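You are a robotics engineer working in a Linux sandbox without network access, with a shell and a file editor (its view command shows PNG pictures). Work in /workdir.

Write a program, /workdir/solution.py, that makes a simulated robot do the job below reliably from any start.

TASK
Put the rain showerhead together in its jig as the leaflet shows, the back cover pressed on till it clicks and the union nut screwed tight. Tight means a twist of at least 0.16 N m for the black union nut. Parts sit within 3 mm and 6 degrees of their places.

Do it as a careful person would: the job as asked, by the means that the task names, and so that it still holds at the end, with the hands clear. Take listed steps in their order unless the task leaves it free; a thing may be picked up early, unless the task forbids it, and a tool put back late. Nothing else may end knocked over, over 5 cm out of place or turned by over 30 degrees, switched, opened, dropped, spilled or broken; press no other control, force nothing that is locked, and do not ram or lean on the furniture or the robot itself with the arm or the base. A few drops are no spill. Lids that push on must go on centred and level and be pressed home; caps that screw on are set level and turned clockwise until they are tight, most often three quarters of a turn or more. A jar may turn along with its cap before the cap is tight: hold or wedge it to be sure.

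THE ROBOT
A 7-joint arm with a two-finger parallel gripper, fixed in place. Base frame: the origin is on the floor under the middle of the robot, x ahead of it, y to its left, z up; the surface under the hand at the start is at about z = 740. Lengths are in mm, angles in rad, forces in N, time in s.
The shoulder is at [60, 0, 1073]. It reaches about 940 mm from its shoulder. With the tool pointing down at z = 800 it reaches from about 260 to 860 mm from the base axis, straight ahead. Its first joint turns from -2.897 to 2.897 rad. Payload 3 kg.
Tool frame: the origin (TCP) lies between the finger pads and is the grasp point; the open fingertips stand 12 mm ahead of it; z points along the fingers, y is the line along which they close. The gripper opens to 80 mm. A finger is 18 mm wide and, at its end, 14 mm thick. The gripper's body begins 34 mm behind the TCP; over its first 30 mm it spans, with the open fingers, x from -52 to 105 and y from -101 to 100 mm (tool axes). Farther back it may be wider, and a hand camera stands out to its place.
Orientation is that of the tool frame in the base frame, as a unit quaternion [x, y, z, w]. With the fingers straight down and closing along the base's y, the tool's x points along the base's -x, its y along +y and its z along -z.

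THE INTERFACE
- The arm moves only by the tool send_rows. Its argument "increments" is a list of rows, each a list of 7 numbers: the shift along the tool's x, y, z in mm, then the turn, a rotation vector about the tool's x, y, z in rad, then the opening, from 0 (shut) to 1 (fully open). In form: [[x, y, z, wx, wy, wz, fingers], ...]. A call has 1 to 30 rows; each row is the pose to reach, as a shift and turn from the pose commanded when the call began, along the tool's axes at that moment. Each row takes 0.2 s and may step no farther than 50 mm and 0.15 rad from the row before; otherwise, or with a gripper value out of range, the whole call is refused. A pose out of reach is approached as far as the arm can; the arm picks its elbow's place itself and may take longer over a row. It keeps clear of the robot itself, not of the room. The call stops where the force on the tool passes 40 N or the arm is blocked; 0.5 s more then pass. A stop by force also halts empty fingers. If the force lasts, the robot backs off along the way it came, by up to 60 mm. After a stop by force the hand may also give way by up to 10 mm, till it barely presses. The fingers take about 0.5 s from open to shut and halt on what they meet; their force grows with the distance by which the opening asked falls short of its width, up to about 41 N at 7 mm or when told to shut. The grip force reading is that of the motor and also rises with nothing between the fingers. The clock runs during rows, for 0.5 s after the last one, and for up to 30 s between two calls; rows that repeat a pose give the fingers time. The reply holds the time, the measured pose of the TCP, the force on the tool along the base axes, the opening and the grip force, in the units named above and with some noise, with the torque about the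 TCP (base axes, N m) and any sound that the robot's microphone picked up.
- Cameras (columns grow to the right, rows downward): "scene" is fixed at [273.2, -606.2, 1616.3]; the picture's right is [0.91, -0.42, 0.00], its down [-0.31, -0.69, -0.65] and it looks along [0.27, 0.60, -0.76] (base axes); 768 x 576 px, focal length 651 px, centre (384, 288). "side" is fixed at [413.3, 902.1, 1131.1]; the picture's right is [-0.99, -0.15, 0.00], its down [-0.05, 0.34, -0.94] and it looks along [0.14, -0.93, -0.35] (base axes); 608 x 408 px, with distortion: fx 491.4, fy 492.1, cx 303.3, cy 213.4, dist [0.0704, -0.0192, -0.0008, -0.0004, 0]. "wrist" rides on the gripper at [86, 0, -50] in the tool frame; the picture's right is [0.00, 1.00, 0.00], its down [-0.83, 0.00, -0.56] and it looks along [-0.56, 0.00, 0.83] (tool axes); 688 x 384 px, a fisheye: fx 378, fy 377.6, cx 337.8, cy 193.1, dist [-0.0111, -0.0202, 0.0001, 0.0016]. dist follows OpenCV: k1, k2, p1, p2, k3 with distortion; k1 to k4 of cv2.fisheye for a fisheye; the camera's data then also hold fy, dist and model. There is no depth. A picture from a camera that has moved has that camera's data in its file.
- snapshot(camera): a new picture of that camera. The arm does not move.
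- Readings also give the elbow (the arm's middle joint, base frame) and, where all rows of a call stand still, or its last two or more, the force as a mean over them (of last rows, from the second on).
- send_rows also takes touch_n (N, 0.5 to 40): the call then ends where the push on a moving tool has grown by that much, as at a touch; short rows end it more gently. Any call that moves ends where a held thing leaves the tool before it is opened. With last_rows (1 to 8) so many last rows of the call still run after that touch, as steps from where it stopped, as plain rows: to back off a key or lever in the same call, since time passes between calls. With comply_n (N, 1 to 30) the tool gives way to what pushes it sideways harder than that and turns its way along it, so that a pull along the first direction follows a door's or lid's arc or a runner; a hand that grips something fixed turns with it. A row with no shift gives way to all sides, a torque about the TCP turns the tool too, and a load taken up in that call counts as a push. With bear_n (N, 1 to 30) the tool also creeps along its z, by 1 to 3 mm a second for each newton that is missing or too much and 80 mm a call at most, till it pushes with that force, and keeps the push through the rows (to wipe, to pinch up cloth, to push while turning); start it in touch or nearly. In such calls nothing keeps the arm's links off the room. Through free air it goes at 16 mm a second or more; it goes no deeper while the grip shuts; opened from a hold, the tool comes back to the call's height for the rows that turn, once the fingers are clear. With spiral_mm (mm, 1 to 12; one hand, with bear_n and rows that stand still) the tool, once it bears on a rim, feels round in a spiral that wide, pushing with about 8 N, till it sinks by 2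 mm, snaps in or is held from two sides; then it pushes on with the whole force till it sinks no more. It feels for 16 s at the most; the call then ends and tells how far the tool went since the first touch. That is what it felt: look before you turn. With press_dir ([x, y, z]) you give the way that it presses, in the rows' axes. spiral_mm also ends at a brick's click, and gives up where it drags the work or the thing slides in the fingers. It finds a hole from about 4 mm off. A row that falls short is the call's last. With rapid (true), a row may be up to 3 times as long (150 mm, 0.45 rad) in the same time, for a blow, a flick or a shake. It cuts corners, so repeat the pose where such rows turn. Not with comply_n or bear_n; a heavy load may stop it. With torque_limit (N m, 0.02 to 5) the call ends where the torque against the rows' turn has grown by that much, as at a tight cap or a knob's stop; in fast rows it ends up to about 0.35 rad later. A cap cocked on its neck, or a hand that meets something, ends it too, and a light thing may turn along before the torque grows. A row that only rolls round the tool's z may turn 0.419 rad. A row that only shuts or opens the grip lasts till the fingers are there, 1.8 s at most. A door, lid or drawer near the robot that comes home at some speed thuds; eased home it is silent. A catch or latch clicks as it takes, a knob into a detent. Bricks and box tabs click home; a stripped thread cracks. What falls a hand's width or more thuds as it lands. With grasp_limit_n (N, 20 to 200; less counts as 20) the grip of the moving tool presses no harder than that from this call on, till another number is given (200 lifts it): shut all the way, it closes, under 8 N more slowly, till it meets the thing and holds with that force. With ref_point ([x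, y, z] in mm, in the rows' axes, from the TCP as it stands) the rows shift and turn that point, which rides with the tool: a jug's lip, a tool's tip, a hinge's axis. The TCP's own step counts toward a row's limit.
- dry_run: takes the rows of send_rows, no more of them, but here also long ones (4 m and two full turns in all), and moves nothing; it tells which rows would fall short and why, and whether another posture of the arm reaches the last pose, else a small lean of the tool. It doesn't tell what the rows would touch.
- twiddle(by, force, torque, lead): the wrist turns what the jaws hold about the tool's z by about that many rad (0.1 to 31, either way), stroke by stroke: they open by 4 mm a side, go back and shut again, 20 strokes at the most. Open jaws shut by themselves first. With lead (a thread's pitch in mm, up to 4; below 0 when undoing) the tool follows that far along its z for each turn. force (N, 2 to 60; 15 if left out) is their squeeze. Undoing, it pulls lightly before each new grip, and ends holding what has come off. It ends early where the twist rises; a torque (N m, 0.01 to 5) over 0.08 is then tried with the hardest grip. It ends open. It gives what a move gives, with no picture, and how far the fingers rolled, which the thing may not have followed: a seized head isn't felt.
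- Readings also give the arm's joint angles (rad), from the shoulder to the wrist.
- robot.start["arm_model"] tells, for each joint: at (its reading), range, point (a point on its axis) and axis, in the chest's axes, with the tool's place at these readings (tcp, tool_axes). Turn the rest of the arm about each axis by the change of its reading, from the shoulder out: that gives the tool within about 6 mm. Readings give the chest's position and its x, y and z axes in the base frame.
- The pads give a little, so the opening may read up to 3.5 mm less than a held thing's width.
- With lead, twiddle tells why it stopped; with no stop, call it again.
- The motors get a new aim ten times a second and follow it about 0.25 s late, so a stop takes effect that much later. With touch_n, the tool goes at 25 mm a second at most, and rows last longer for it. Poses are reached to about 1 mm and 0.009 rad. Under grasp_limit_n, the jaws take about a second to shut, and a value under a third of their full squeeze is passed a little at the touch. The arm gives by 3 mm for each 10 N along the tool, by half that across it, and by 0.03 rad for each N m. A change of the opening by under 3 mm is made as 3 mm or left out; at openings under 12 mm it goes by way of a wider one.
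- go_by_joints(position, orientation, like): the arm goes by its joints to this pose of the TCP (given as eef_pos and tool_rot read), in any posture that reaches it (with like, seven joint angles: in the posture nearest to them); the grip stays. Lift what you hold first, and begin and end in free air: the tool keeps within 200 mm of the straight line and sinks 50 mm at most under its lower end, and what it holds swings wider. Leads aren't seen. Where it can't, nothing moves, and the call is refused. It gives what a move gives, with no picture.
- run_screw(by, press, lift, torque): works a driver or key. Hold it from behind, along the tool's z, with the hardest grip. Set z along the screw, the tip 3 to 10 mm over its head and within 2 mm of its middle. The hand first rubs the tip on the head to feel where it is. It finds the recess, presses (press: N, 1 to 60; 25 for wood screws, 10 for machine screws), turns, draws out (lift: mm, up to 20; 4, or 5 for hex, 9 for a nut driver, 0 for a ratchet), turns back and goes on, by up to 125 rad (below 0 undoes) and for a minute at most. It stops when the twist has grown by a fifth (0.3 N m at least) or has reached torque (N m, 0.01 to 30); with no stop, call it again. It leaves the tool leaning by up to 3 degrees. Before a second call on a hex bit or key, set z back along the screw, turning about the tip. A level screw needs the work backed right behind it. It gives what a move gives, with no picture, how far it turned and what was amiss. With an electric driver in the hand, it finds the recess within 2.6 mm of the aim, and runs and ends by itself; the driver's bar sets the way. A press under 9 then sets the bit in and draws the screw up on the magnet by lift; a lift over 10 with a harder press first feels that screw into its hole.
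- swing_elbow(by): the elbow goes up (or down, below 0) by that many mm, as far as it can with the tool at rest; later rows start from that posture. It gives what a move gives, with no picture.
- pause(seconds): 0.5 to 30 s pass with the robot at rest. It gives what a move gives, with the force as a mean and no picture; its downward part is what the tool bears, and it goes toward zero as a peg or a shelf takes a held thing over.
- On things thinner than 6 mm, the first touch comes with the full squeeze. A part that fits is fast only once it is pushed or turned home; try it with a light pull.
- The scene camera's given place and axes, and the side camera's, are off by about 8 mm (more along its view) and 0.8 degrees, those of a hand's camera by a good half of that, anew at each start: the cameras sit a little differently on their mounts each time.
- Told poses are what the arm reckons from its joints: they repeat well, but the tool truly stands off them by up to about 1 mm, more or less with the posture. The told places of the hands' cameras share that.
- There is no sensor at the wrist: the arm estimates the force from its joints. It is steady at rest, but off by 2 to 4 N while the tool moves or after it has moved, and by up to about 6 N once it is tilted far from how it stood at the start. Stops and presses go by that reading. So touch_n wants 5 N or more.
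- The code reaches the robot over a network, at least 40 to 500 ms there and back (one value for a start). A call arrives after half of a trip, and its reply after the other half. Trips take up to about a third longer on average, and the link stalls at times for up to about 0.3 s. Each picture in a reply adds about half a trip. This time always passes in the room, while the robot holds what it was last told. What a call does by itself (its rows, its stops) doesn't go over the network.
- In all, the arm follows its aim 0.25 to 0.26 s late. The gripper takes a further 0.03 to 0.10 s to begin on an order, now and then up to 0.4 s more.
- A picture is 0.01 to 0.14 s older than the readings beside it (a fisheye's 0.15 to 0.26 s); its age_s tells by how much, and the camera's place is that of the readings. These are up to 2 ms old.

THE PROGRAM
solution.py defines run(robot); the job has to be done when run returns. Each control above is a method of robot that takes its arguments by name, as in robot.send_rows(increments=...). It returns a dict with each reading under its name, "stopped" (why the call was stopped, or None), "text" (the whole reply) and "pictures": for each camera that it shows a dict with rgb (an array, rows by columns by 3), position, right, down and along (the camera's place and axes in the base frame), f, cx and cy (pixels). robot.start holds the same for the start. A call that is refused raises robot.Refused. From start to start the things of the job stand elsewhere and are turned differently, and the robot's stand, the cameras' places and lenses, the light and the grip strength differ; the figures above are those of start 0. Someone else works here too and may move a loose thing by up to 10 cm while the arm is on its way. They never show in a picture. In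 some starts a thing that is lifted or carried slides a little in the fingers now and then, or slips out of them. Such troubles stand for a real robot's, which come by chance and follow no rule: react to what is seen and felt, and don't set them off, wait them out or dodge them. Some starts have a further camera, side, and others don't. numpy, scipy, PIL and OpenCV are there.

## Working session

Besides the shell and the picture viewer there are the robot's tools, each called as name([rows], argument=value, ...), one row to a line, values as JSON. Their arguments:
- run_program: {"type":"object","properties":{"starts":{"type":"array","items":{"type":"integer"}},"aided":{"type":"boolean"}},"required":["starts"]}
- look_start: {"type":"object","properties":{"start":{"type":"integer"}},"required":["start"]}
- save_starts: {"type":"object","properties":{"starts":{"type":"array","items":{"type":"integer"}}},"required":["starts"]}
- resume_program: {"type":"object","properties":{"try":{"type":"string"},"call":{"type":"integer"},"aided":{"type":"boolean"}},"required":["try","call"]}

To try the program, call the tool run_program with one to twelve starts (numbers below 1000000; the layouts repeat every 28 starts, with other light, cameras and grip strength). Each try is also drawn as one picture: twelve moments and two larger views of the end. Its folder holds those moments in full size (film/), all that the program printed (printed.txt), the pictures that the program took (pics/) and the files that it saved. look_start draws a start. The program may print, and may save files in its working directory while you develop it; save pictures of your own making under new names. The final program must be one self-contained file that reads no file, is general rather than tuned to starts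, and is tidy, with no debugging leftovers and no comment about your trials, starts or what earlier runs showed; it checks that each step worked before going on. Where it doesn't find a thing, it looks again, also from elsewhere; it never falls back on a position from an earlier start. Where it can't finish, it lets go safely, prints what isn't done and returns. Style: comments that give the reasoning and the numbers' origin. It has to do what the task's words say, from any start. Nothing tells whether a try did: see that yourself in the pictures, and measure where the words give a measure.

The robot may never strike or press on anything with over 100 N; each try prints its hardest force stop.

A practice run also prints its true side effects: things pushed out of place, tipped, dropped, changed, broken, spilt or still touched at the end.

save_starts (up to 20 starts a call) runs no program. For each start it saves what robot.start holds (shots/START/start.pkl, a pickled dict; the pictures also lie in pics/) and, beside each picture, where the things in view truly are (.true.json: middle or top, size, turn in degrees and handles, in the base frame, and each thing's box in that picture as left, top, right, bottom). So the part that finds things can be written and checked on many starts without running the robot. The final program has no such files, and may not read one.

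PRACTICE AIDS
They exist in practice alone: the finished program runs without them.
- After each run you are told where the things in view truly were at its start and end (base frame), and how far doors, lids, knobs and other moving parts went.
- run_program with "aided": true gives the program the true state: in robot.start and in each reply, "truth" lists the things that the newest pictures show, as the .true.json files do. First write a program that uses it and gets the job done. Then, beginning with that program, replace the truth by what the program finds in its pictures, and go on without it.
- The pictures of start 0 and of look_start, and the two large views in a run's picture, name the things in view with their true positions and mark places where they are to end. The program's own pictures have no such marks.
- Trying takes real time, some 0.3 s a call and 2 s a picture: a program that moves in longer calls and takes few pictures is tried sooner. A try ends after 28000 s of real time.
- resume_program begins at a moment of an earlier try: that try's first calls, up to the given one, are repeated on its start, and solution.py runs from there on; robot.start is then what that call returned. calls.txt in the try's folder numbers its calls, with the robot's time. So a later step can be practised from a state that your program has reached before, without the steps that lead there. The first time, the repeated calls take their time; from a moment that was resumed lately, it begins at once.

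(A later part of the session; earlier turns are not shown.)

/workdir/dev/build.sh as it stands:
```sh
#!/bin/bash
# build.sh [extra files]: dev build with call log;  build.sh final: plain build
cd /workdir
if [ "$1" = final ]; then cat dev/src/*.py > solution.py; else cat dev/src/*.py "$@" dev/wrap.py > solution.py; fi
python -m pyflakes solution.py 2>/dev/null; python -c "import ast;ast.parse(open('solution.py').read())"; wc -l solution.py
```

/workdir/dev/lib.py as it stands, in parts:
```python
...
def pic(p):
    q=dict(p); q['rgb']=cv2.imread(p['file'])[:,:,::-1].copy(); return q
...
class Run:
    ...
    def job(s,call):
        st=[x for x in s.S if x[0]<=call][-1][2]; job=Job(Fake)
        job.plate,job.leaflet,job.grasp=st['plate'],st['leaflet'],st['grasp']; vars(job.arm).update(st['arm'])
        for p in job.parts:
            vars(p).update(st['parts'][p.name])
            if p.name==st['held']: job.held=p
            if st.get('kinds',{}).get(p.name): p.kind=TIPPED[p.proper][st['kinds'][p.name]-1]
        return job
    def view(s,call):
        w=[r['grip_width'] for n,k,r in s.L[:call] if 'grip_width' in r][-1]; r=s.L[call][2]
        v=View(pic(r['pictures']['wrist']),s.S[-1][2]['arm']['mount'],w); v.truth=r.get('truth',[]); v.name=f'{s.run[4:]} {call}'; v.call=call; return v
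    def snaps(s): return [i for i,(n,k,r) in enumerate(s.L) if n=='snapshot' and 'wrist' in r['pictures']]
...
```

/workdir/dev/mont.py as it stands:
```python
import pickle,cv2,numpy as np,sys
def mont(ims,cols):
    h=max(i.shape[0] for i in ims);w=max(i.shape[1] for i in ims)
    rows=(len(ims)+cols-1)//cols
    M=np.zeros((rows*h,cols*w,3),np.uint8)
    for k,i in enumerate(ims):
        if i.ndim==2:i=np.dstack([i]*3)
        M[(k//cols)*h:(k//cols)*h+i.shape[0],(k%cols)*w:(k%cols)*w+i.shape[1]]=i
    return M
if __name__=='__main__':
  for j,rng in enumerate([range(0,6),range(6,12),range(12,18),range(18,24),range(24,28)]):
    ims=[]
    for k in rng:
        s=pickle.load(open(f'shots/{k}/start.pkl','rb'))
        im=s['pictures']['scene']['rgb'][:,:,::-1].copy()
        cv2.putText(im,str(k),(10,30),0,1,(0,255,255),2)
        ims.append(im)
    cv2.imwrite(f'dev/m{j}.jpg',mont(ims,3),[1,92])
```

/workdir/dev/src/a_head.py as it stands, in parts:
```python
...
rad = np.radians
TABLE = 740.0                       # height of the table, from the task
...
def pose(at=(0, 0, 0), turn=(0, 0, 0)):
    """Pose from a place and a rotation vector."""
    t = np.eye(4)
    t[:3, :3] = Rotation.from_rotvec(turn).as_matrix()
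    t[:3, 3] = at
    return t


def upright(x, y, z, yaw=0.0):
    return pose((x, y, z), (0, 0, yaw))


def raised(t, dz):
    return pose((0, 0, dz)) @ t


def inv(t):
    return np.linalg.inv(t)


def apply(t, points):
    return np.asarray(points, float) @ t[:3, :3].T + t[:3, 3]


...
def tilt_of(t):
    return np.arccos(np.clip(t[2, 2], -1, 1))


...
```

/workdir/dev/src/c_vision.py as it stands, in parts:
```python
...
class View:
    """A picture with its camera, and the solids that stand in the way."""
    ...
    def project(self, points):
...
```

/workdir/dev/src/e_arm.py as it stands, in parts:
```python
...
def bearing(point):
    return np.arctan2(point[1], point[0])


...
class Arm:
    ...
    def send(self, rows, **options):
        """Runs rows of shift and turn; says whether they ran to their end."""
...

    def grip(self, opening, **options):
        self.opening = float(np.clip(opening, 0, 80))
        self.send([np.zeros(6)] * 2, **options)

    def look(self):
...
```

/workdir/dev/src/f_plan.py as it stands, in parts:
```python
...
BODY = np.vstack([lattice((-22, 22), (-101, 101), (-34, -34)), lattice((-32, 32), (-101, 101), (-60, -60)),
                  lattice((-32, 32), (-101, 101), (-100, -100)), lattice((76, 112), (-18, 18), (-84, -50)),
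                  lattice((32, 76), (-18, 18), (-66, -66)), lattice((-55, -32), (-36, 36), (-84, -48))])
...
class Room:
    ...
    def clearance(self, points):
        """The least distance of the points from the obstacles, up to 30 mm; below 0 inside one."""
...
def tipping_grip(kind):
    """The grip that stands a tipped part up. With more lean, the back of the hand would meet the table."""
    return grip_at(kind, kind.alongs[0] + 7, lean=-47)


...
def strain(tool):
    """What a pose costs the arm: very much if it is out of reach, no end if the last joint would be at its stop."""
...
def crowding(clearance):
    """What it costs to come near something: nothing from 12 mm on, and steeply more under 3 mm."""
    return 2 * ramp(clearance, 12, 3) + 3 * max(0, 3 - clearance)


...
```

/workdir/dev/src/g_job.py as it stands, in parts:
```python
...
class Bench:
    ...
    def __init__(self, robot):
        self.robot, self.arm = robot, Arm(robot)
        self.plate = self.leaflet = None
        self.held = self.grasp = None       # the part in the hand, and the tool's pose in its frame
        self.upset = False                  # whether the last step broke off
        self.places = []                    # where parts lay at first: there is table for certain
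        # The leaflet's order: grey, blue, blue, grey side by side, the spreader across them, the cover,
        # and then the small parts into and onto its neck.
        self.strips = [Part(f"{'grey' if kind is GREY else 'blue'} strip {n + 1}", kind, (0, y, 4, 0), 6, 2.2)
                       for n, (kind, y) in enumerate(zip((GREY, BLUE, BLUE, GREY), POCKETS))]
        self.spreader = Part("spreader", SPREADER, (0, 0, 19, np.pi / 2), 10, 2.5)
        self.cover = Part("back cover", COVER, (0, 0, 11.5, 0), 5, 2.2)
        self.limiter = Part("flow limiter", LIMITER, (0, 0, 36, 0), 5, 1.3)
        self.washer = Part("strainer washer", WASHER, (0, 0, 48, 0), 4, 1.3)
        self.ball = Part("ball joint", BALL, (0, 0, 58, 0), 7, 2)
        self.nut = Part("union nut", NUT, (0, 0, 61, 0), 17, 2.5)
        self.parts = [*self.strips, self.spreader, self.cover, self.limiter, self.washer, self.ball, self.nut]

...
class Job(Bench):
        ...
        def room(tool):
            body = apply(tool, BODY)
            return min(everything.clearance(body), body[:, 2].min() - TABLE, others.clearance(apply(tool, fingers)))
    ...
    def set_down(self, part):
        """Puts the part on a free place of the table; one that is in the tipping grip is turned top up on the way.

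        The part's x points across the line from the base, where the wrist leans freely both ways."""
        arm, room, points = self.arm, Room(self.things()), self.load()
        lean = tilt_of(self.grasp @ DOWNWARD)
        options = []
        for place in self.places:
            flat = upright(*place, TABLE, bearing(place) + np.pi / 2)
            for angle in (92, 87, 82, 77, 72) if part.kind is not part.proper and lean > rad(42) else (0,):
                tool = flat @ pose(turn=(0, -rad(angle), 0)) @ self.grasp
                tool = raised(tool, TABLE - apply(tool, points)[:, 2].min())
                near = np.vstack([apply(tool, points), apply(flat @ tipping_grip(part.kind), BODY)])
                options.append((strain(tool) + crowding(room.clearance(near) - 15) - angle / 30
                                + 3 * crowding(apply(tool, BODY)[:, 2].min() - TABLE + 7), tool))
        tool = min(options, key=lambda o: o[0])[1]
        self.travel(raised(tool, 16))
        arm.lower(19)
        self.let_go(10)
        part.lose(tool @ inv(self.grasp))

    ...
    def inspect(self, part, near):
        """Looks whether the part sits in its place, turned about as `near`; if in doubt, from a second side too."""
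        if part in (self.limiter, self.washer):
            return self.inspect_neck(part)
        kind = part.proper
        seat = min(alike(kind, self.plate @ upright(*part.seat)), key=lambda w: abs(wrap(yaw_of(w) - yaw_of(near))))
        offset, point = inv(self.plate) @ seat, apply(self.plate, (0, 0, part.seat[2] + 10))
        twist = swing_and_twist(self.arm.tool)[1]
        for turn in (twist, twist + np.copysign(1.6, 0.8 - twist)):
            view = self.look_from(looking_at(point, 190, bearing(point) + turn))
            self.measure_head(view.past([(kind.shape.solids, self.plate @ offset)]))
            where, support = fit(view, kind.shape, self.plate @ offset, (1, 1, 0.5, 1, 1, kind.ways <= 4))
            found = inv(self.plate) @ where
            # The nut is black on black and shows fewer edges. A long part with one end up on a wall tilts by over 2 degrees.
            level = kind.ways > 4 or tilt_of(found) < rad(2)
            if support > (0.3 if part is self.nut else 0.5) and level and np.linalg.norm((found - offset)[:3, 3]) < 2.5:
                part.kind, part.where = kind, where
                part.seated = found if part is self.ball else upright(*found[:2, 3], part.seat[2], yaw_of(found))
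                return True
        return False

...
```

```bash
cd /workdir/dev; python - <<'E'
s=open('src/g_job.py').read()
def rep(a,b):
    global s
    assert s.count(a)==1,a
    s=s.replace(a,b)
rep("""            level = kind.ways > 4 or tilt_of(found) < rad(2)
""","""            level = kind.ways > 4 or abs(found[2, 0]) < np.sin(rad(2))
""")
rep("""        for place in self.places:
            flat = upright(*place, TABLE, bearing(place) + np.pi / 2)
            for angle in (92, 87, 82, 77, 72) if part.kind is not part.proper and lean > rad(42) else (0,):
                tool = flat @ pose(turn=(0, -rad(angle), 0)) @ self.grasp
                tool = raised(tool, TABLE - apply(tool, points)[:, 2].min())
                near = np.vstack([apply(tool, points), apply(flat @ tipping_grip(part.kind), BODY)])
                options.append((strain(tool) + crowding(room.clearance(near) - 15) - angle / 30
                                + 3 * crowding(apply(tool, BODY)[:, 2].min() - TABLE + 7), tool))
""","""        next_grip = self.grasp if part.kind is part.proper else tipping_grip(part.kind)
        # There is table where parts lay at first, and so also halfway between two such places.
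        for place in np.mean(list(itertools.combinations_with_replacement(self.places, 2)), 1):
            flat = upright(*place, TABLE, bearing(place) + np.pi / 2)
            for angle in (92, 87, 82, 77, 72) if part.kind is not part.proper and lean > rad(42) else (0,):
                tool = flat @ pose(turn=(0, -rad(angle), 0)) @ self.grasp
                tool = raised(tool, TABLE - apply(tool, points)[:, 2].min())
                near = np.vstack([apply(tool, points), apply(flat @ next_grip, BODY)])
                options.append((strain(tool) + crowding(room.clearance(near) - 15) - angle / 30
                                + 3 * crowding(apply(tool, BODY)[:, 2].min() - TABLE + 7), tool))
""")
rep("""        self.places = []                    # where parts lay at first: there is table for certain
""","""        self.places = []                    # where the parts lay at first
""")
open('src/g_job.py','w').write(s)
s=open('src/e_arm.py').read()
rep("""    def grip(self, opening, **options):
        self.opening = float(np.clip(opening, 0, 80))
        self.send([np.zeros(6)] * 2, **options)
""","""    def grip(self, opening):
        \"\"\"The fingers may start late and overshoot on rubber, so the rows go on for a while.\"\"\"
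        self.opening = float(np.clip(opening, 0, 80))
        self.send([np.zeros(6)] * 4)
""")
open('src/e_arm.py','w').write(s)
E
grep -n "\.grip(" src/*.py; ./build.sh; cat lib.py | head -70
```

```text
src/g_job.py:113:        self.arm.grip(80)
src/g_job.py:398:        arm.grip(part.kind.pinch)
src/g_job.py:450:        arm.grip(part.kind.width + wider)
src/g_job.py:490:        arm.grip(opening)
src/g_job.py:577:        arm.grip(54)
src/g_job.py:580:        arm.grip(0)
src/g_job.py:585:        arm.grip(54)
src/g_job.py:617:            arm.grip(max(arm.opening, arm.width + 6))
1628 solution.py
import sys,pickle,json,glob,os
for f in sorted(glob.glob('/workdir/dev/src/*.py')): exec(compile(open(f).read(),f,'exec'))
sys.path.insert(0,'/workdir/dev')
from mont import mont
np.set_printoptions(precision=2,suppress=True,linewidth=170)
def load(run, n): return pickle.load(open(f'/workdir/runs/{run}/{n}.pkl', 'rb'))
def vw(run,n,mount=np.eye(4)):
    d=load(run,n); v=View(d['pic'],mount,d['last']['grip_width']); v.truth=d['reply'].get('truth',[]); v.name=n; return v
def overlay(v,items,zoom=3,crop=True,gamma=.7,pad=15,size=None):
    im=(255*(v.rgb[:,:,::-1]/255.)**gamma).astype('uint8')
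    E=[Edges(v,s,w) for s,w in items]
    uv=np.vstack([e.uv for e in E]) if E else np.zeros((0,2))
    x0=y0=0
    if crop and len(uv):
        x0,y0=np.maximum(uv.min(0)-pad,0).astype(int); x1,y1=(uv.max(0)+pad).astype(int); im=im[y0:y1,x0:x1]
    if size: zoom=min(size[0]/im.shape[1],size[1]/im.shape[0])
    im=cv2.resize(im,None,fx=zoom,fy=zoom,interpolation=cv2.INTER_CUBIC)
    for e in E:
        if len(e.uv)==0: continue
        m,s=e.offsets(1)
        for p,ok in zip(e.uv,(abs(m)<1.2)&(s>CLEAR_EDGE/3)):
            cv2.circle(im,tuple((((p-(x0,y0)+.5)*zoom-.5)*16).astype(int).tolist()),16,(0,255,255) if ok else (255,0,255),-1,cv2.LINE_AA,4)
    cv2.putText(im,getattr(v,'name',''),(3,12),0,.45,(255,255,0),1)
    return im
def deg6(t):
    s=six(t); return np.r_[s[:3],np.degrees(s[3:])]
def readlog(run):
    L=[];f=open(f'/workdir/runs/{run}/log.pkl','rb')
    try:
        while 1: L.append(pickle.load(f))
    except EOFError: pass
    files={c:sorted(glob.glob(f'/workdir/runs/{run}/pics/*_{c}.png'),key=lambda p:int(os.path.basename(p).split('_')[0])) for c in('scene','side','wrist')}
    for i,(name,kw,r) in enumerate(L):
        for c,p in (r.get('pictures') or {}).items(): p['file']=files[c].pop(0) if files[c] else None
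    return L
def pic(p):
    q=dict(p); q['rgb']=cv2.imread(p['file'])[:,:,::-1].copy(); return q
def views(run,mount=np.eye(4),L=None):
    out=[];L=L or readlog(run)
    for i,(name,kw,r) in enumerate(L):
        if 'grip_width' in r: w=r['grip_width']
        if name=='snapshot' and 'wrist' in r['pictures']:
            v=View(pic(r['pictures']['wrist']),mount,w); v.truth=r.get('truth',[]); v.name=f'{run} {i}'; v.call=i; out.append(v)
    return out
class Fake: start={'grip_width':80}
class Run:
    def __init__(s,run):
        s.run=run; s.L=readlog(run); s.S=[]
        with open(f'/workdir/runs/{run}/states.pkl','rb') as f:
            try:
                while 1: s.S.append(pickle.load(f))
            except EOFError: pass
    def job(s,call):
        st=[x for x in s.S if x[0]<=call][-1][2]; job=Job(Fake)
        job.plate,job.leaflet,job.grasp=st['plate'],st['leaflet'],st['grasp']; vars(job.arm).update(st['arm'])
        for p in job.parts:
            vars(p).update(st['parts'][p.name])
            if p.name==st['held']: job.held=p
            if st.get('kinds',{}).get(p.name): p.kind=TIPPED[p.proper][st['kinds'][p.name]-1]
        return job
    def view(s,call):
        w=[r['grip_width'] for n,k,r in s.L[:call] if 'grip_width' in r][-1]; r=s.L[call][2]
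        v=View(pic(r['pictures']['wrist']),s.S[-1][2]['arm']['mount'],w); v.truth=r.get('truth',[]); v.name=f'{s.run[4:]} {call}'; v.call=call; return v
    def snaps(s): return [i for i,(n,k,r) in enumerate(s.L) if n=='snapshot' and 'wrist' in r['pictures']]
def tpose(t,kind):
    return upright(*t['centre'][:2],t['foot_top_z'][0],rad(t['yaw']+90*(kind is SPREADER)))
def tune(make,x0,groups,steps,rounds=2):
    """coordinate descent on shape parameters; groups: (views, pose, spread)"""
    def cost(x,poses):
        sh=make(x); tot=0;new=[]
```

```bash
cd /workdir; ls dev | head -80; ls runs | tail -30; ls runs/048_start47 runs/048_start47/film
```

```text
D.pkl
a.png
b.png
base.py
build.sh
cal1.py
cal2.py
cam.py
dim_ball.png
dim_blue.png
dim_cover.png
dim_green.png
dim_grey.png
dim_nut.png
dim_red.png
dim_white.png
e1.py
e2.py
e3.py
e4.py
lib.py
log.sh
m0.jpg
m1.jpg
m2.jpg
m3.jpg
m4.jpg
mkx.sh
mont.py
mount_24.npy
mount_8.npy
o.png
o1.txt
o2.txt
out.txt
plate_24.npy
plate_8.npy
rep.py
sect.py
sh.sh
sheet.py
src
src_027
t1.py
t10.py
t11.py
t12.py
t13.py
t14.py
t15.py
t16.py
t17.py
t18.py
t19.py
t2.py
t20.py
t21.py
t22.py
t23.py
t24.py
t25.py
t3.py
t4.py
t5.py
t6.py
t7.py
t8.py
t9.py
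tr.sh
wrap.py
x1.py
x2.py
x24.npy
x3.py
x4.py
x5.py
x_survey.py
034_start32
034_start33
035_start30
036_start30
037_start30
038_start30
039_start30
040_start30
041_start30
042_start30
043_start30
044_start30
045_start30
046_start30
047_start34
047_start35
047_start36
047_start37
047_start38
047_start39
047_start40
047_start41
048_start39
048_start40
048_start42
048_start43
048_start44
048_start45
048_start46
048_start47
runs/048_start47:
calls.txt
dev.txt
film
film.png
log.pkl
pics
printed.txt
solution.py
states.pkl

runs/048_start47/film:
00_0s.png
01_21s.png
02_49s.png
03_104s.png
04_132s.png
05_166s.png
06_198s.png
07_245s.png
08_303s.png
09_376s.png
10_464s.png
11_567s.png
```

View /workdir/runs/048_start47/film.png

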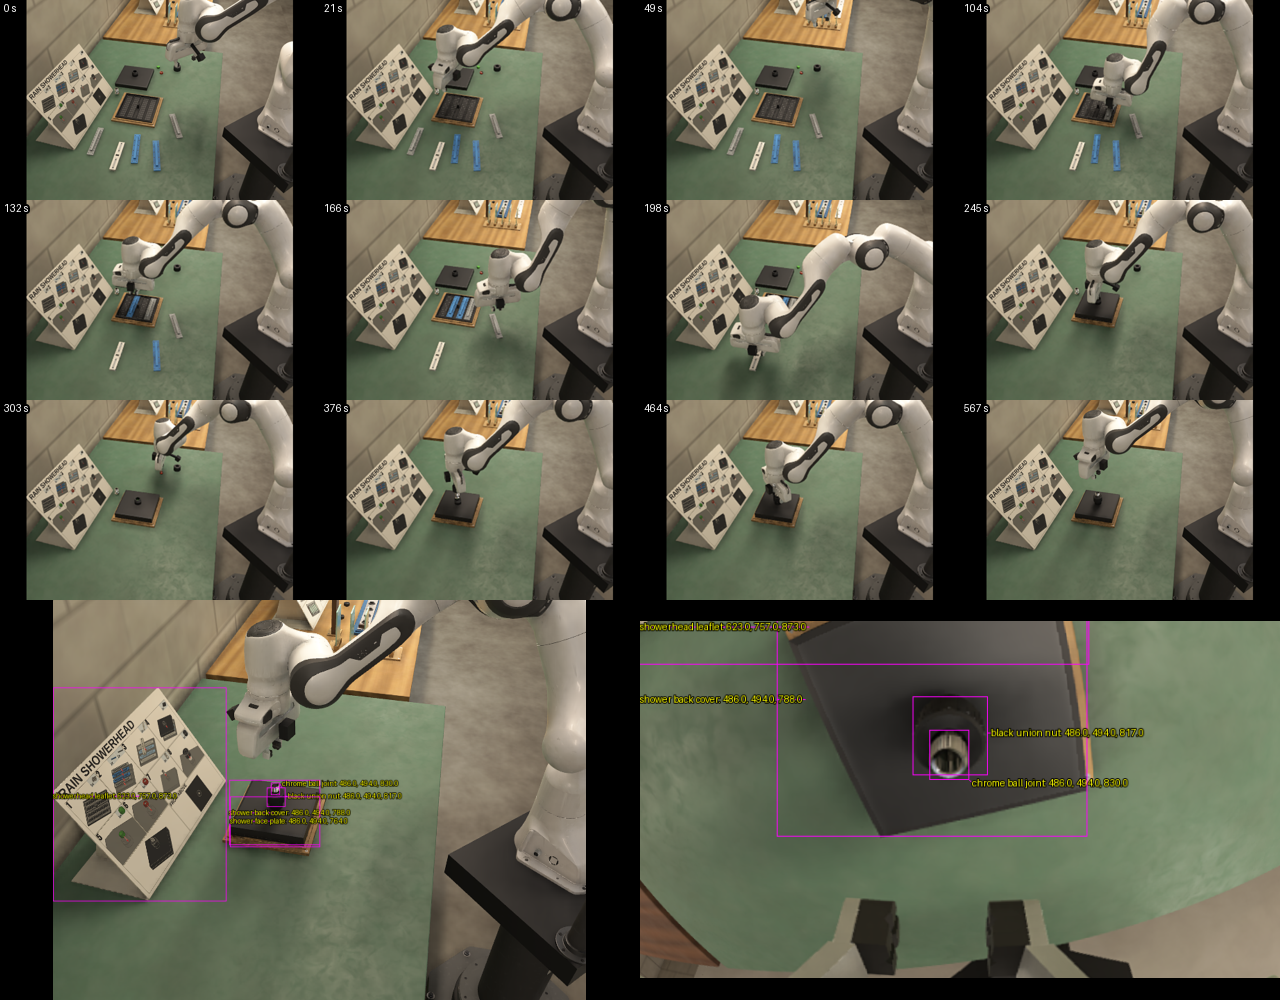

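```bash
cd /workdir/dev; cat > t26.py <<'E'
exec(open('lib.py').read())
R=Run('048_start47'); job=R.job(100)
best=None
S=apply(pose((0,0,3),(0,rad(30),0)),np.array([(0,0,0)],float))
u,v=np.meshgrid(np.linspace(210,-210,1260),np.linspace(300,0,900))
P=apply(job.leaflet@pose((0,0,3),(0,rad(30),0)),np.dstack([0*u,u,v]))
for c in R.snaps():
    V=R.view(c); uv=V.project(P[::30,::30]); inside=((uv>0)&(uv<(688,384))).all(-1).mean()
    area=cv2.contourArea(cv2.convexHull(np.float32(np.clip(uv.reshape(-1,2),0,(688,384)))))
    if best is None or inside**2*area>best[0]: best=(inside**2*area,c,V)
print(best[:2]); V=best[2]
cv2.imwrite('o.png',cv2.remap(V.rgb[:,:,::-1].copy(),*np.float32(V.project(P)).transpose(2,0,1),cv2.INTER_CUBIC))
E
python t26.py; ls /workdir/*.png /workdir/dev/*leaf* 2>/dev/null
```

```text
(np.float64(10748.692260173222), 17)
```

View /workdir/dev/o.png

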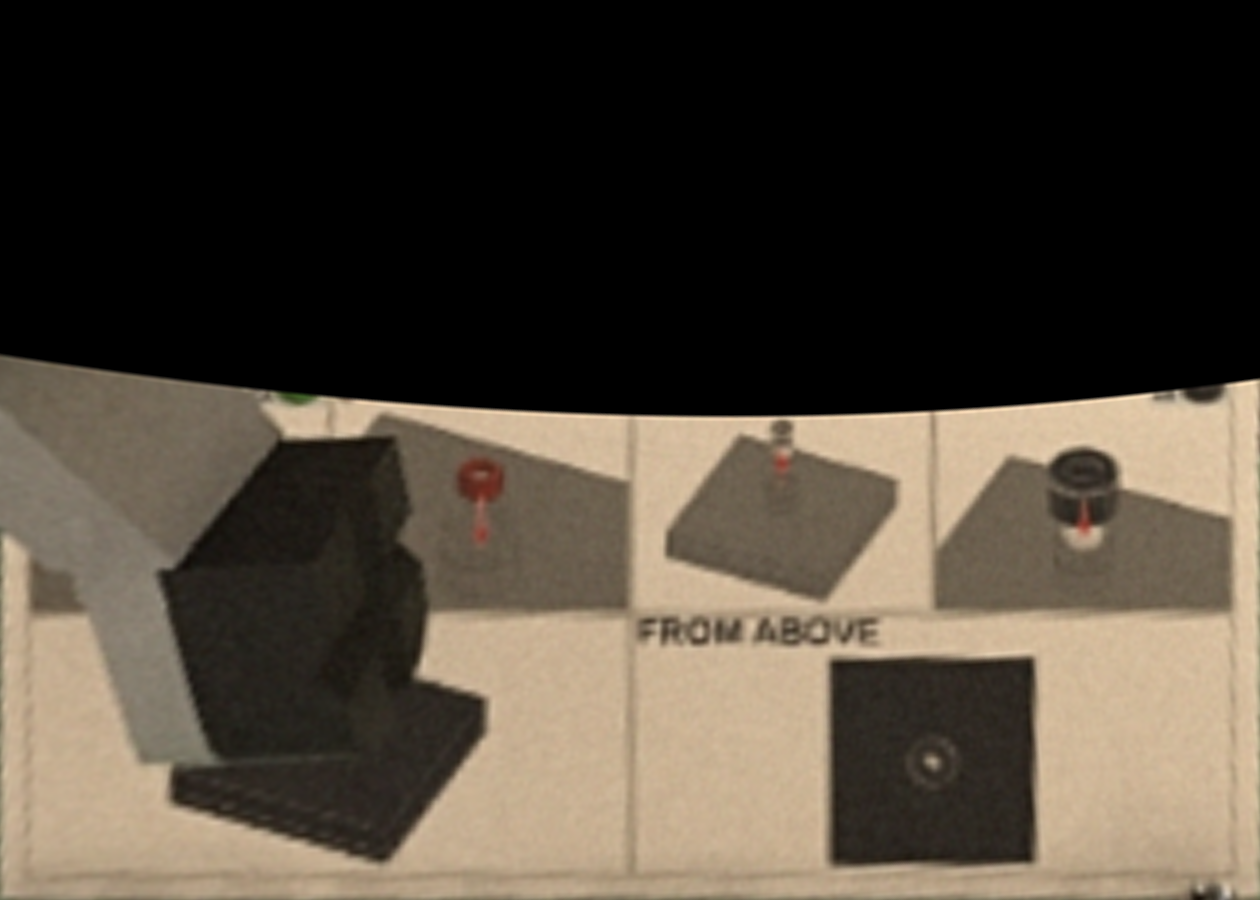

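```bash
cd /workdir/dev; cat > t26.py <<'E'
exec(open('lib.py').read())
best=None
u,v=np.meshgrid(np.linspace(210,-210,1260),np.linspace(300,150,450))
for run in sorted(os.listdir('/workdir/runs')):
  if run[:3] not in ('047','048'): continue
  R=Run(run); job=R.job(100)
  P=apply(job.leaflet@pose((0,0,3),(0,rad(30),0)),np.dstack([0*u,u,v]))
  for c in R.snaps():
    p=R.L[c][2]['pictures']['wrist']; V=View({**p,'rgb':np.zeros((8,8,3),'uint8')},job.arm.mount)
    uv=V.project(P[::30,::30]); inside=((uv>0)&(uv<(688,384))).all(-1).mean()
    area=cv2.contourArea(cv2.convexHull(np.float32(np.clip(uv.reshape(-1,2),0,(688,384)))))
    if best is None or inside**4*area>best[0]: best=(inside**4*area,run,c,R,P)
print(best[:3]); V=best[3].view(best[2])
cv2.imwrite('o.png',cv2.remap(V.rgb[:,:,::-1].copy(),*np.float32(V.project(best[4])).transpose(2,0,1),cv2.INTER_CUBIC))
E
python t26.py; ls /workdir; ls /workdir/runs | head -12
```

```text
(np.float64(2726.8887378284917), '047_start40', 17)
dev
pics
runs
shots
solution.py
start0
003_start24
004_start24
005_start8
006_start8
007_start8
008_start8
009_start8
010_start8
011_start8
012_start16
012_start19
012_start2
```

```bash
cd /workdir/dev; cat > t26.py <<'E'
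exec(open('lib.py').read())
out=[]
u,v=np.meshgrid(np.linspace(220,-220,1100),np.linspace(310,110,500))
for run in sorted(os.listdir('/workdir/runs')):
  if run[:3] not in ('034','047','048'): continue
  R=Run(run); job=R.job(100)
  P=apply(job.leaflet@pose((0,0,3),(0,rad(30),0)),np.dstack([0*u,u,v]))
  for cam,p in R.L[0][2]['pictures'].items():
    V=View({**p,'rgb':np.zeros((8,8,3),'uint8')}); h,w=cv2.imread(p['file']).shape[:2]
    uv=V.project(P[::30,::30]); inside=((uv>0)&(uv<(w,h))).all(-1).mean()
    if apply(inv(job.leaflet),V.eye)[0]>0: continue
    area=cv2.contourArea(cv2.convexHull(np.float32(np.clip(uv.reshape(-1,2),0,(w,h)))))
    out.append((inside**4*area,run,cam,p,P))
out.sort(key=lambda o:-o[0]); ims=[]
for a,run,cam,p,P in out[:2]:
    print(a,run,cam); V=View(pic(p))
    ims.append(cv2.remap(V.rgb[:,:,::-1].copy(),*np.float32(V.project(P)).transpose(2,0,1),cv2.INTER_CUBIC))
cv2.imwrite('o.png',np.vstack(ims))
E
python t26.py
```

```text
37574.666907795545 034_start29 scene
33831.7506165473 047_start37 scene
```

View /workdir/dev/o.png

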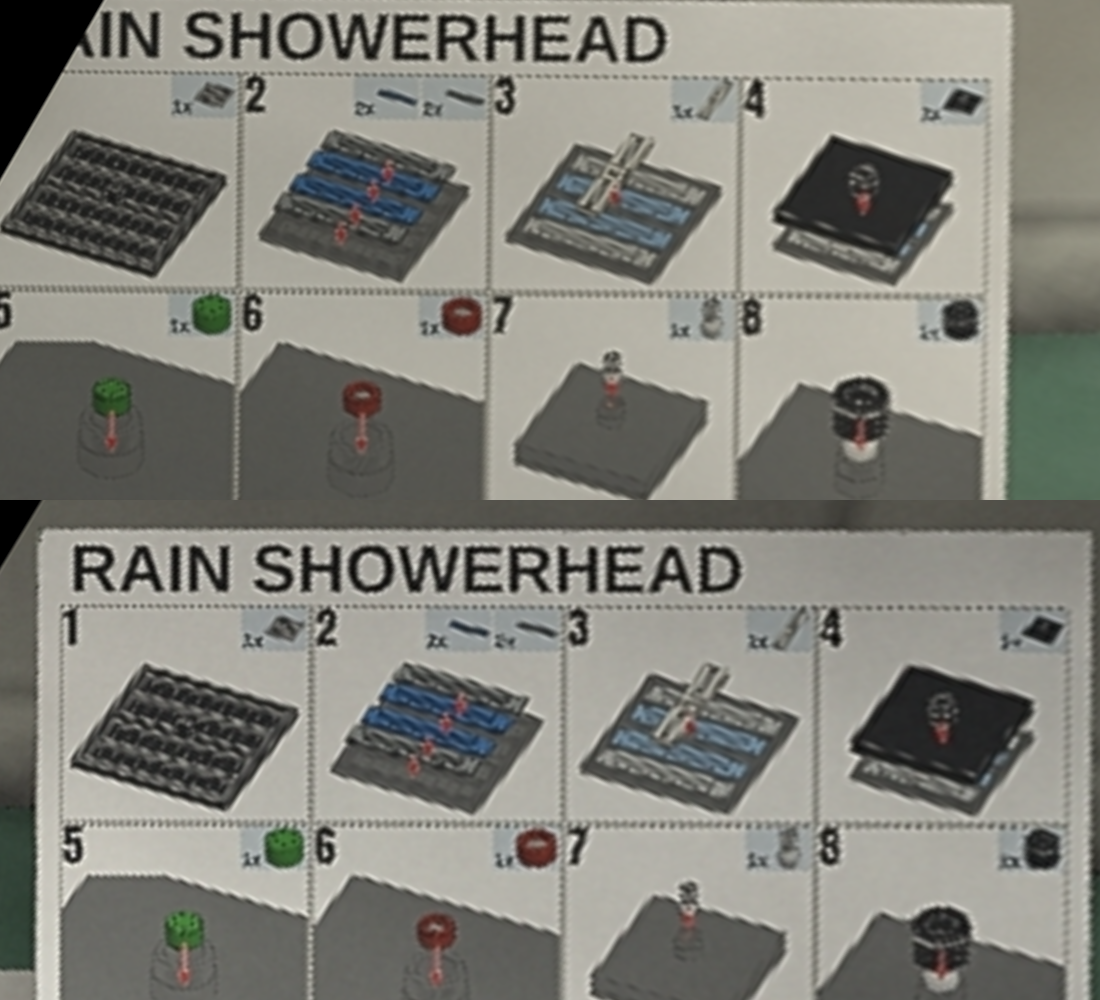

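```bash
cd /workdir/dev; python - <<'E'
s=open('src/a_head.py').read()
doc='''"""Puts the rain showerhead together in its jig, as the leaflet shows.

Four nozzle strips go into the face plate, the water spreader across them, and the back cover on top, pressed till
it clicks. The flow limiter, the strainer washer and the ball joint go into its neck, and the union nut is screwed tight.

The cameras' told places are off by more than the parts' clearances, so the wrist camera is first calibrated on the
face plate. From then on every pose comes from fitting the edges of a simple model to wrist pictures: before a part is
gripped, in the hand over its place, and after it is let go. A part that is not where it should be is looked for anew,
however it lies.

Lengths are in mm, forces in N, and angles in rad or, where they go through rad(), in degrees.
"""

'''
open('src/a_head.py','w').write(doc+s)
E
./build.sh; awk 'length>130' src/*.py | wc -l;  awk 'length>120' src/*.py | wc -l
```

```text
1641 solution.py
2
27
```

run_program(starts=[48,49,50,51,52,53,54,55], aided=true)

```text
start 48: the program ran to its end; ended at 682 s after 323 calls; force stops 0; side effects: none; picture: runs/049_start48/film.png
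truly, at the start (base frame, mm): grey nozzle strip middle [436.0, 143.0, 747.0], turned 75.0 degrees; blue nozzle strip middle [586.0, 480.0, 747.0], turned -111.0 degrees; blue nozzle strip middle [355.0, 335.0, 747.0], turned -100.0 degrees; grey nozzle strip middle [715.0, 418.0, 747.0], turned 115.0 degrees; white water spreader middle [503.0, 653.0, 745.0], turned -174.0 degrees; green flow limiter middle [421.0, 323.0, 746.0], turned -55.0 degrees; red strainer washer middle [599.0, -2.0, 745.0], turned -93.0 degrees; chrome ball joint middle [664.0, 25.0, 762.0], turned -54.0 degrees; shower back cover middle [857.0, -88.0, 766.0], turned 133.0 degrees; black union nut middle [639.0, -154.0, 754.0], turned 43.0 degrees
truly, at the end (base frame, mm): grey nozzle strip middle [705.0, 207.0, 761.0], turned 90.0 degrees; blue nozzle strip middle [618.0, 207.0, 761.0], turned -90.0 degrees; blue nozzle strip middle [666.0, 207.0, 761.0], turned -90.0 degrees; grey nozzle strip middle [579.0, 207.0, 761.0], turned 90.0 degrees; white water spreader middle [642.0, 207.0, 774.0], turned 90.0 degrees; green flow limiter middle [642.0, 207.0, 792.0], turned -67.0 degrees; red strainer washer middle [643.0, 207.0, 803.0], turned -65.0 degrees; chrome ball joint middle [642.0, 207.0, 830.0], turned -30.0 degrees; shower back cover middle [643.0, 207.0, 788.0], turned -180.0 degrees; black union nut middle [643.0, 207.0, 817.0], turned 73.0 degrees; shower face plate middle [643.0, 207.0, 764.0], turned -90.0 degrees; showerhead leaflet middle [918.0, 305.0, 873.0], turned -91.0 degrees
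Setback: the back cover does not show where it should in the hand.
Setback: the arm did not get through (stopped in row 6: the held thing left the tool; the commanded pose is now the measured one).
The showerhead is together and its nut is tight.

start 49: the program ran to its end; ended at 694 s after 335 calls; force stops 1, the hardest at 40 N; side effects: none; picture: runs/049_start49/film.png
truly, at the start (base frame, mm): grey nozzle strip middle [414.0, 36.0, 747.0], turned 107.0 degrees; blue nozzle strip middle [779.0, -1.0, 747.0], turned 92.0 degrees; blue nozzle strip middle [593.0, 114.0, 747.0], turned -67.0 degrees; grey nozzle strip middle [690.0, 145.0, 747.0], turned -108.0 degrees; white water spreader middle [523.0, 317.0, 745.0], turned 178.0 degrees; green flow limiter middle [521.0, -384.0, 746.0], turned -168.0 degrees; red strainer washer middle [494.0, -309.0, 745.0], turned -148.0 degrees; chrome ball joint middle [461.0, -123.0, 762.0], turned 27.0 degrees; shower back cover middle [839.0, -407.0, 766.0], turned -86.0 degrees; black union nut middle [562.0, -282.0, 754.0], turned -14.0 degrees; shower face plate middle [643.0, -94.0, 764.0], turned -90.0 degrees
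truly, at the end (base frame, mm): grey nozzle strip middle [579.0, -93.0, 761.0], turned 90.0 degrees; blue nozzle strip middle [618.0, -93.0, 761.0], turned 90.0 degrees; blue nozzle strip middle [666.0, -93.0, 761.0], turned -90.0 degrees; grey nozzle strip middle [705.0, -93.0, 761.0], turned -90.0 degrees; white water spreader middle [642.0, -93.0, 774.0], turned 90.0 degrees; green flow limiter middle [643.0, -93.0, 792.0], turned -140.0 degrees; red strainer washer middle [643.0, -93.0, 803.0], turned -118.0 degrees; chrome ball joint middle [642.0, -93.0, 830.0], turned 28.0 degrees; shower back cover middle [643.0, -93.0, 788.0], turned -90.0 degrees; black union nut middle [643.0, -93.0, 817.0], turned 6.0 degrees; shower face plate middle [643.0, -93.0, 764.0], turned -90.0 degrees; showerhead leaflet middle [923.0, 8.0, 873.0], turned -87.0 degrees
Setback: the blue strip 3 is not in the hand.
The showerhead is together and its nut is tight.

start 50: the program ran to its end; ended at 655 s after 306 calls; force stops 0; side effects: none; picture: runs/049_start50/film.png
truly, at the start (base frame, mm): grey nozzle strip middle [277.0, 575.0, 747.0], turned -48.0 degrees; blue nozzle strip middle [361.0, 631.0, 747.0], turned -45.0 degrees; blue nozzle strip middle [220.0, 481.0, 747.0], turned 172.0 degrees; grey nozzle strip middle [420.0, 717.0, 747.0], turned 113.0 degrees; white water spreader middle [283.0, 642.0, 745.0], turned 43.0 degrees; green flow limiter middle [732.0, 130.0, 746.0], turned -99.0 degrees; red strainer washer middle [395.0, 410.0, 745.0], turned -137.0 degrees; chrome ball joint middle [539.0, 275.0, 762.0], turned 18.0 degrees; shower back cover middle [836.0, 280.0, 766.0], turned -146.0 degrees; black union nut middle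 [678.0, 385.0, 754.0], turned -89.0 degrees
truly, at the end (base frame, mm): grey nozzle strip middle [565.0, 504.0, 761.0], turned -45.0 degrees; blue nozzle strip middle [537.0, 476.0, 761.0], turned -45.0 degrees; blue nozzle strip middle [503.0, 442.0, 761.0], turned 135.0 degrees; grey nozzle strip middle [476.0, 415.0, 761.0], turned 135.0 degrees; white water spreader middle [520.0, 459.0, 774.0], turned -45.0 degrees; green flow limiter middle [520.0, 459.0, 792.0], turned -69.0 degrees; red strainer washer middle [520.0, 459.0, 803.0], turned -119.0 degrees; chrome ball joint middle [520.0, 459.0, 830.0], turned 34.0 degrees; shower back cover middle [520.0, 459.0, 788.0], turned -135.0 degrees; black union nut middle [520.0, 459.0, 817.0], turned -74.0 degrees; shower face plate middle [520.0, 459.0, 764.0], turned -45.0 degrees; showerhead leaflet middle [698.0, 721.0, 873.0], turned -50.0 degrees
Setback: the arm did not get through (stopped in row 5: the held thing left the tool; the commanded pose is now the measured one).
The showerhead is together and its nut is tight.

start 51: the program ran to its end; ended at 626 s after 300 calls; force stops 0; side effects: none; picture: runs/049_start51/film.png
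truly, at the start (base frame, mm): grey nozzle strip middle [261.0, 458.0, 747.0], turned -42.0 degrees; blue nozzle strip middle [405.0, 648.0, 747.0], turned -64.0 degrees; blue nozzle strip middle [298.0, 575.0, 747.0], turned -43.0 degrees; grey nozzle strip middle [281.0, 838.0, 747.0], turned 12.0 degrees; white water spreader middle [162.0, 646.0, 745.0], turned -31.0 degrees; green flow limiter middle [788.0, 138.0, 746.0], turned 61.0 degrees; red strainer washer middle [391.0, 380.0, 745.0], turned 47.0 degrees; chrome ball joint middle [658.0, 239.0, 762.0], turned -103.0 degrees; shower back cover middle [845.0, 321.0, 766.0], turned 95.0 degrees; black union nut middle [659.0, 50.0, 754.0], turned -95.0 degrees; shower face plate middle [521.0, 459.0, 764.0], turned -45.0 degrees; showerhead leaflet middle [642.0, 679.0, 873.0], turned -35.0 degrees
truly, at the end (base frame, mm): grey nozzle strip middle [565.0, 503.0, 761.0], turned -45.0 degrees; blue nozzle strip middle [504.0, 441.0, 761.0], turned -45.0 degrees; blue nozzle strip middle [538.0, 476.0, 761.0], turned -45.0 degrees; grey nozzle strip middle [477.0, 414.0, 761.0], turned 135.0 degrees; white water spreader middle [521.0, 459.0, 774.0], turned -45.0 degrees; green flow limiter middle [521.0, 459.0, 792.0], turned 86.0 degrees; red strainer washer middle [521.0, 459.0, 803.0], turned 48.0 degrees; chrome ball joint middle [521.0, 459.0, 830.0], turned -76.0 degrees; shower back cover middle [521.0, 459.0, 788.0], turned 135.0 degrees; black union nut middle [521.0, 459.0, 817.0], turned -66.0 degrees; shower face plate middle [521.0, 459.0, 764.0], turned -45.0 degrees; showerhead leaflet middle [642.0, 679.0, 873.0], turned -35.0 degrees
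The showerhead is together and its nut is tight.

start 52: the program ran to its end; ended at 630 s after 299 calls; force stops 0; side effects: none; picture: runs/049_start52/film.png
truly, at the start (base frame, mm): grey nozzle strip middle [629.0, 388.0, 747.0], turned 3.0 degrees; blue nozzle strip middle [586.0, 130.0, 747.0], turned 17.0 degrees; blue nozzle strip middle [449.0, -55.0, 747.0], turned 71.0 degrees; grey nozzle strip middle [727.0, 156.0, 747.0], turned -99.0 degrees; white water spreader middle [417.0, 200.0, 745.0], turned -125.0 degrees; green flow limiter middle [582.0, 37.0, 746.0], turned -108.0 degrees; red strainer washer middle [648.0, -490.0, 745.0], turned 161.0 degrees; chrome ball joint middle [770.0, -150.0, 762.0], turned -134.0 degrees; shower back cover middle [818.0, -390.0, 766.0], turned 10.0 degrees; black union nut middle [487.0, -495.0, 754.0], turned -13.0 degrees; shower face plate middle [643.0, -94.0, 764.0], turned -90.0 degrees
truly, at the end (base frame, mm): grey nozzle strip middle [580.0, -95.0, 761.0], turned 90.0 degrees; blue nozzle strip middle [667.0, -94.0, 761.0], turned 90.0 degrees; blue nozzle strip middle [619.0, -94.0, 761.0], turned 90.0 degrees; grey nozzle strip middle [706.0, -94.0, 761.0], turned -90.0 degrees; white water spreader middle [643.0, -94.0, 774.0], turned -90.0 degrees; green flow limiter middle [643.0, -94.0, 792.0], turned 178.0 degrees; red strainer washer middle [643.0, -95.0, 803.0], turned -176.0 degrees; chrome ball joint middle [643.0, -94.0, 830.0], turned -130.0 degrees; shower back cover middle [643.0, -94.0, 788.0], turned 0.0 degrees; black union nut middle [643.0, -94.0, 817.0], turned 32.0 degrees; shower face plate middle [643.0, -94.0, 764.0], turned -90.0 degrees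; showerhead leaflet middle [928.0, 40.0, 873.0], turned -95.0 degrees
The showerhead is together and its nut is tight.

start 53: the program ran to its end; ended at 678 s after 292 calls; force stops 0; side effects: none; picture: runs/049_start53/film.png
truly, at the start (base frame, mm): grey nozzle strip middle [460.0, -310.0, 747.0], turned -137.0 degrees; blue nozzle strip middle [526.0, -404.0, 747.0], turned -77.0 degrees; blue nozzle strip middle [304.0, -282.0, 747.0], turned 107.0 degrees; grey nozzle strip middle [626.0, -507.0, 747.0], turned -130.0 degrees; white water spreader middle [725.0, -323.0, 745.0], turned -67.0 degrees; green flow limiter middle [81.0, -734.0, 746.0], turned 167.0 degrees; red strainer washer middle [218.0, -483.0, 745.0], turned -163.0 degrees; chrome ball joint middle [309.0, -402.0, 762.0], turned -23.0 degrees; shower back cover middle [259.0, -782.0, 766.0], turned -176.0 degrees; black union nut middle [156.0, -589.0, 754.0], turned 1.0 degrees
truly, at the end (base frame, mm): grey nozzle strip middle [433.0, -566.0, 761.0], turned -135.0 degrees; blue nozzle strip middle [405.0, -538.0, 761.0], turned 45.0 degrees; blue nozzle strip middle [371.0, -505.0, 761.0], turned -135.0 degrees; grey nozzle strip middle [343.0, -477.0, 761.0], turned 45.0 degrees; white water spreader middle [388.0, -521.0, 774.0], turned -135.0 degrees; green flow limiter middle [388.0, -522.0, 792.0], turned -162.0 degrees; red strainer washer middle [388.0, -521.0, 803.0], turned -140.0 degrees; chrome ball joint middle [388.0, -521.0, 830.0], turned -20.0 degrees; shower back cover middle [388.0, -521.0, 788.0], turned -135.0 degrees; black union nut middle [388.0, -521.0, 817.0], turned 16.0 degrees; shower face plate middle [388.0, -521.0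, 764.0], turned -135.0 degrees; showerhead leaflet middle [660.0, -674.0, 873.0], turned -137.0 degrees
The showerhead is together and its nut is tight.

start 54: the program ran to its end; ended at 647 s after 330 calls; force stops 0; side effects: none; picture: runs/049_start54/film.png
truly, at the start (base frame, mm): grey nozzle strip middle [617.0, 348.0, 747.0], turned -95.0 degrees; blue nozzle strip middle [809.0, 427.0, 747.0], turned -82.0 degrees; blue nozzle strip middle [677.0, 470.0, 747.0], turned 172.0 degrees; grey nozzle strip middle [759.0, 241.0, 747.0], turned 104.0 degrees; white water spreader middle [441.0, 247.0, 745.0], turned -143.0 degrees; green flow limiter middle [470.0, 73.0, 746.0], turned -158.0 degrees; red strainer washer middle [577.0, -397.0, 745.0], turned 81.0 degrees; chrome ball joint middle [564.0, -152.0, 762.0], turned -144.0 degrees; shower back cover middle [765.0, -305.0, 766.0], turned 118.0 degrees; black union nut middle [461.0, -67.0, 754.0], turned -79.0 degrees
truly, at the end (base frame, mm): grey nozzle strip middle [706.0, 56.0, 761.0], turned -90.0 degrees; blue nozzle strip middle [619.0, 55.0, 761.0], turned -90.0 degrees; blue nozzle strip middle [667.0, 56.0, 761.0], turned -90.0 degrees; grey nozzle strip middle [580.0, 55.0, 761.0], turned 90.0 degrees; white water spreader middle [643.0, 55.0, 774.0], turned 90.0 degrees; green flow limiter middle [643.0, 55.0, 792.0], turned -158.0 degrees; red strainer washer middle [643.0, 55.0, 803.0], turned 126.0 degrees; chrome ball joint middle [643.0, 55.0, 830.0], turned -130.0 degrees; shower back cover middle [643.0, 56.0, 788.0], turned 90.0 degrees; black union nut middle [643.0, 56.0, 817.0], turned -63.0 degrees; shower face plate middle [643.0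, 56.0, 764.0], turned -90.0 degrees; showerhead leaflet middle [963.0, 65.0, 873.0], turned -90.0 degrees
Setback: the arm did not get through (stopped in row 13: the held thing left the tool; the commanded pose is now the measured one).
Setback: the arm did not get through (stopped in row 15: the held thing left the tool; the commanded pose is now the measured one).
The showerhead is together and its nut is tight.

start 55: the program ran to its end; ended at 889 s after 429 calls; force stops 6, the hardest at 42 N; side effects: none; picture: runs/049_start55/film.png
truly, at the start (base frame, mm): grey nozzle strip middle [456.0, -81.0, 747.0], turned 53.0 degrees; blue nozzle strip middle [726.0, 264.0, 747.0], turned -39.0 degrees; blue nozzle strip middle [586.0, 127.0, 747.0], turned -87.0 degrees; grey nozzle strip middle [713.0, 96.0, 747.0], turned -3.0 degrees; white water spreader middle [434.0, 142.0, 745.0], turned -2.0 degrees; green flow limiter middle [596.0, -233.0, 746.0], turned -176.0 degrees; red strainer washer middle [619.0, -334.0, 745.0], turned -104.0 degrees; chrome ball joint middle [652.0, -277.0, 762.0], turned -59.0 degrees; shower back cover middle [834.0, -381.0, 766.0], turned -61.0 degrees; black union nut middle [494.0, -333.0, 754.0], turned 124.0 degrees; shower face plate middle [643.0, -94.0, 764.0], turned -90.0 degrees
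truly, at the end (base frame, mm): grey nozzle strip middle [706.0, -95.0, 761.0], turned 90.0 degrees; blue nozzle strip middle [619.0, -95.0, 761.0], turned 90.0 degrees; blue nozzle strip middle [667.0, -95.0, 761.0], turned -90.0 degrees; grey nozzle strip middle [580.0, -95.0, 761.0], turned 90.0 degrees; white water spreader middle [643.0, -95.0, 774.0], turned -90.0 degrees; green flow limiter middle [639.0, -97.0, 796.0], turned -61.0 degrees; red strainer washer middle [639.0, -97.0, 807.0], turned 88.0 degrees; chrome ball joint middle [639.0, -97.0, 834.0], turned 131.0 degrees; shower back cover middle [638.0, -97.0, 791.0], turned -172.0 degrees; black union nut middle [638.0, -97.0, 821.0], turned -19.0 degrees; shower face plate middle [643.0, -94.0, 764.0], turned -90.0 degrees; showerhead leaflet middle [938.0, -5.0, 873.0], turned -88.0 degrees
Setback: the back cover did not click.
Setback: the back cover did not click.
Setback: the back cover did not click.
Setback: the back cover did not click.
Setback: the back cover did not click.
Setback: the back cover did not click.
Stopping: the same step failed six times.
Not done: back cover clicked.
```

```bash
cd /workdir/dev; python rep.py 049; grep -n "pop\|snap\|thud" /workdir/runs/049_start55/dev.txt | cut -c1-220
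```

```text
049_start48 F (7, 303) click [22] spirals [150, 231] nut ['0.1', '0.2', '0.4'] [(269, 8), (312, 18), (317, 5)] j3 0.89 heard [] gbj 1
    low follow:0.64@218chrome check_:0.32@127shower measur:0.58@92 inspec:0.55@251black
     127 SETBACK in put: the back cover does not show where it should in th; 127 recover; 128 set_down back cover; 129 SETBACK in set_down: the arm did not get through (stopped in row 6; 129 SETBACK in recover: the arm did not get through (stopped in row 6:; 129 recover; 131 track_down back cover; 133 examine back cover
049_start49 F (12, 139) click [29] spirals [] nut ['0.1', '0.4', '0.7'] [(322, 10), (329, 4)] j3 0.64 heard [] gbj 1
    low follow:0.54@244chrome check_:0.6@175shower measur:0.6@141 inspec:0.71@276black
     34 slide_clear blue strip 3; 46 SETBACK in take: the blue strip 3 is not in the hand; 46 recover; 48 track_down blue strip 3; 51 examine blue strip 3; 61 slide_clear blue strip 3; 69 slide_clear blue strip 3; 77 slide_clear blue strip 3
049_start50 F (6, 276) click [23] spirals [] nut ['0.2', '0.4', '0.6'] [(294, 6), (300, 3)] j3 0.93 heard [] gbj 0
    low follow:0.54@204chrome check_:0.7@71blue measur:0.69@105 inspec:0.49@237black
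     54 SETBACK in put: the arm did not get through (stopped in row 5: the ; 54 recover; 56 track_down blue strip 2; 58 examine blue strip 2
049_start51 F (13, 209) click [26] spirals [44, 209] nut ['0.1', '-0.2', '-0.3'] [(289, 3), (294, 3)] j3 0.90 heard [] gbj 0
    low follow:0.71@198chrome check_:0.54@39grey measur:0.58@92 inspec:0.62@233black
049_start52 F (7, 172) click [18] spirals [173, 214] nut ['-0.1', '-0.2', '-0.2'] [(288, 4), (293, 3)] j3 1.31 heard [] gbj 1
    low follow:0.66@203chrome check_:0.69@58grey measur:0.61@177 inspec:0.63@234black
     102 track_down spreader; 105 examine spreader
049_start53 F (9, 248) click [22] spirals [45, 118] nut ['0.8', '-0.3', '0.0'] [(277, 10), (286, 11)] j3 2.00 heard [] gbj 1
    low follow:0.61@195chrome check_:0.74@221black measur:0.64@97 inspec:0.46@229black
049_start54 F (7, 96) click [22] spirals [] nut ['-0.3', '-0.3', '-0.4'] [(319, 3), (324, 4)] j3 0.94 heard [] gbj 1
    low follow:0.64@228chrome check_:0.81@73grey measur:0.57@92 inspec:0.62@262black
     110 SETBACK in put: the arm did not get through (stopped in row 13: th; 110 recover; 112 track_down spreader; 114 examine spreader; 142 SETBACK in put: the arm did not get through (stopped in row 15: th; 142 recover; 144 track_down back cover; 146 examine back cover
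049_start55 F (16, 265) click [23] spirals [161] nut ['-0.8', '-0.8', '-1.7'] [(285, 16), (292, 10)] j3 1.22 heard [(233, 'pop')] gbj 1
    low follow:0.68@193chrome check_:0.81@40blue measur:0.54@91 inspec:0.51@223black
     318 recover; 339 recover; 360 recover; 382 recover; 404 recover; 426 recover
191:   143 t=307 press<press_cover<attempt n=3  p=[641.7, -94.3, 826.3] F=[-1.6, 0.3, 22.8] Mz=0.25 w=0.0/28.0 snap  
326:   233 t=500 turn_nut<tighten_nut<attempt n=20 {'torque_limit': 0.35} p=[642.3, -97.3, 834.1] F=[12.3, 6.0, 3.5] Mz=0.0 w=41.4/35.9 pop  
```

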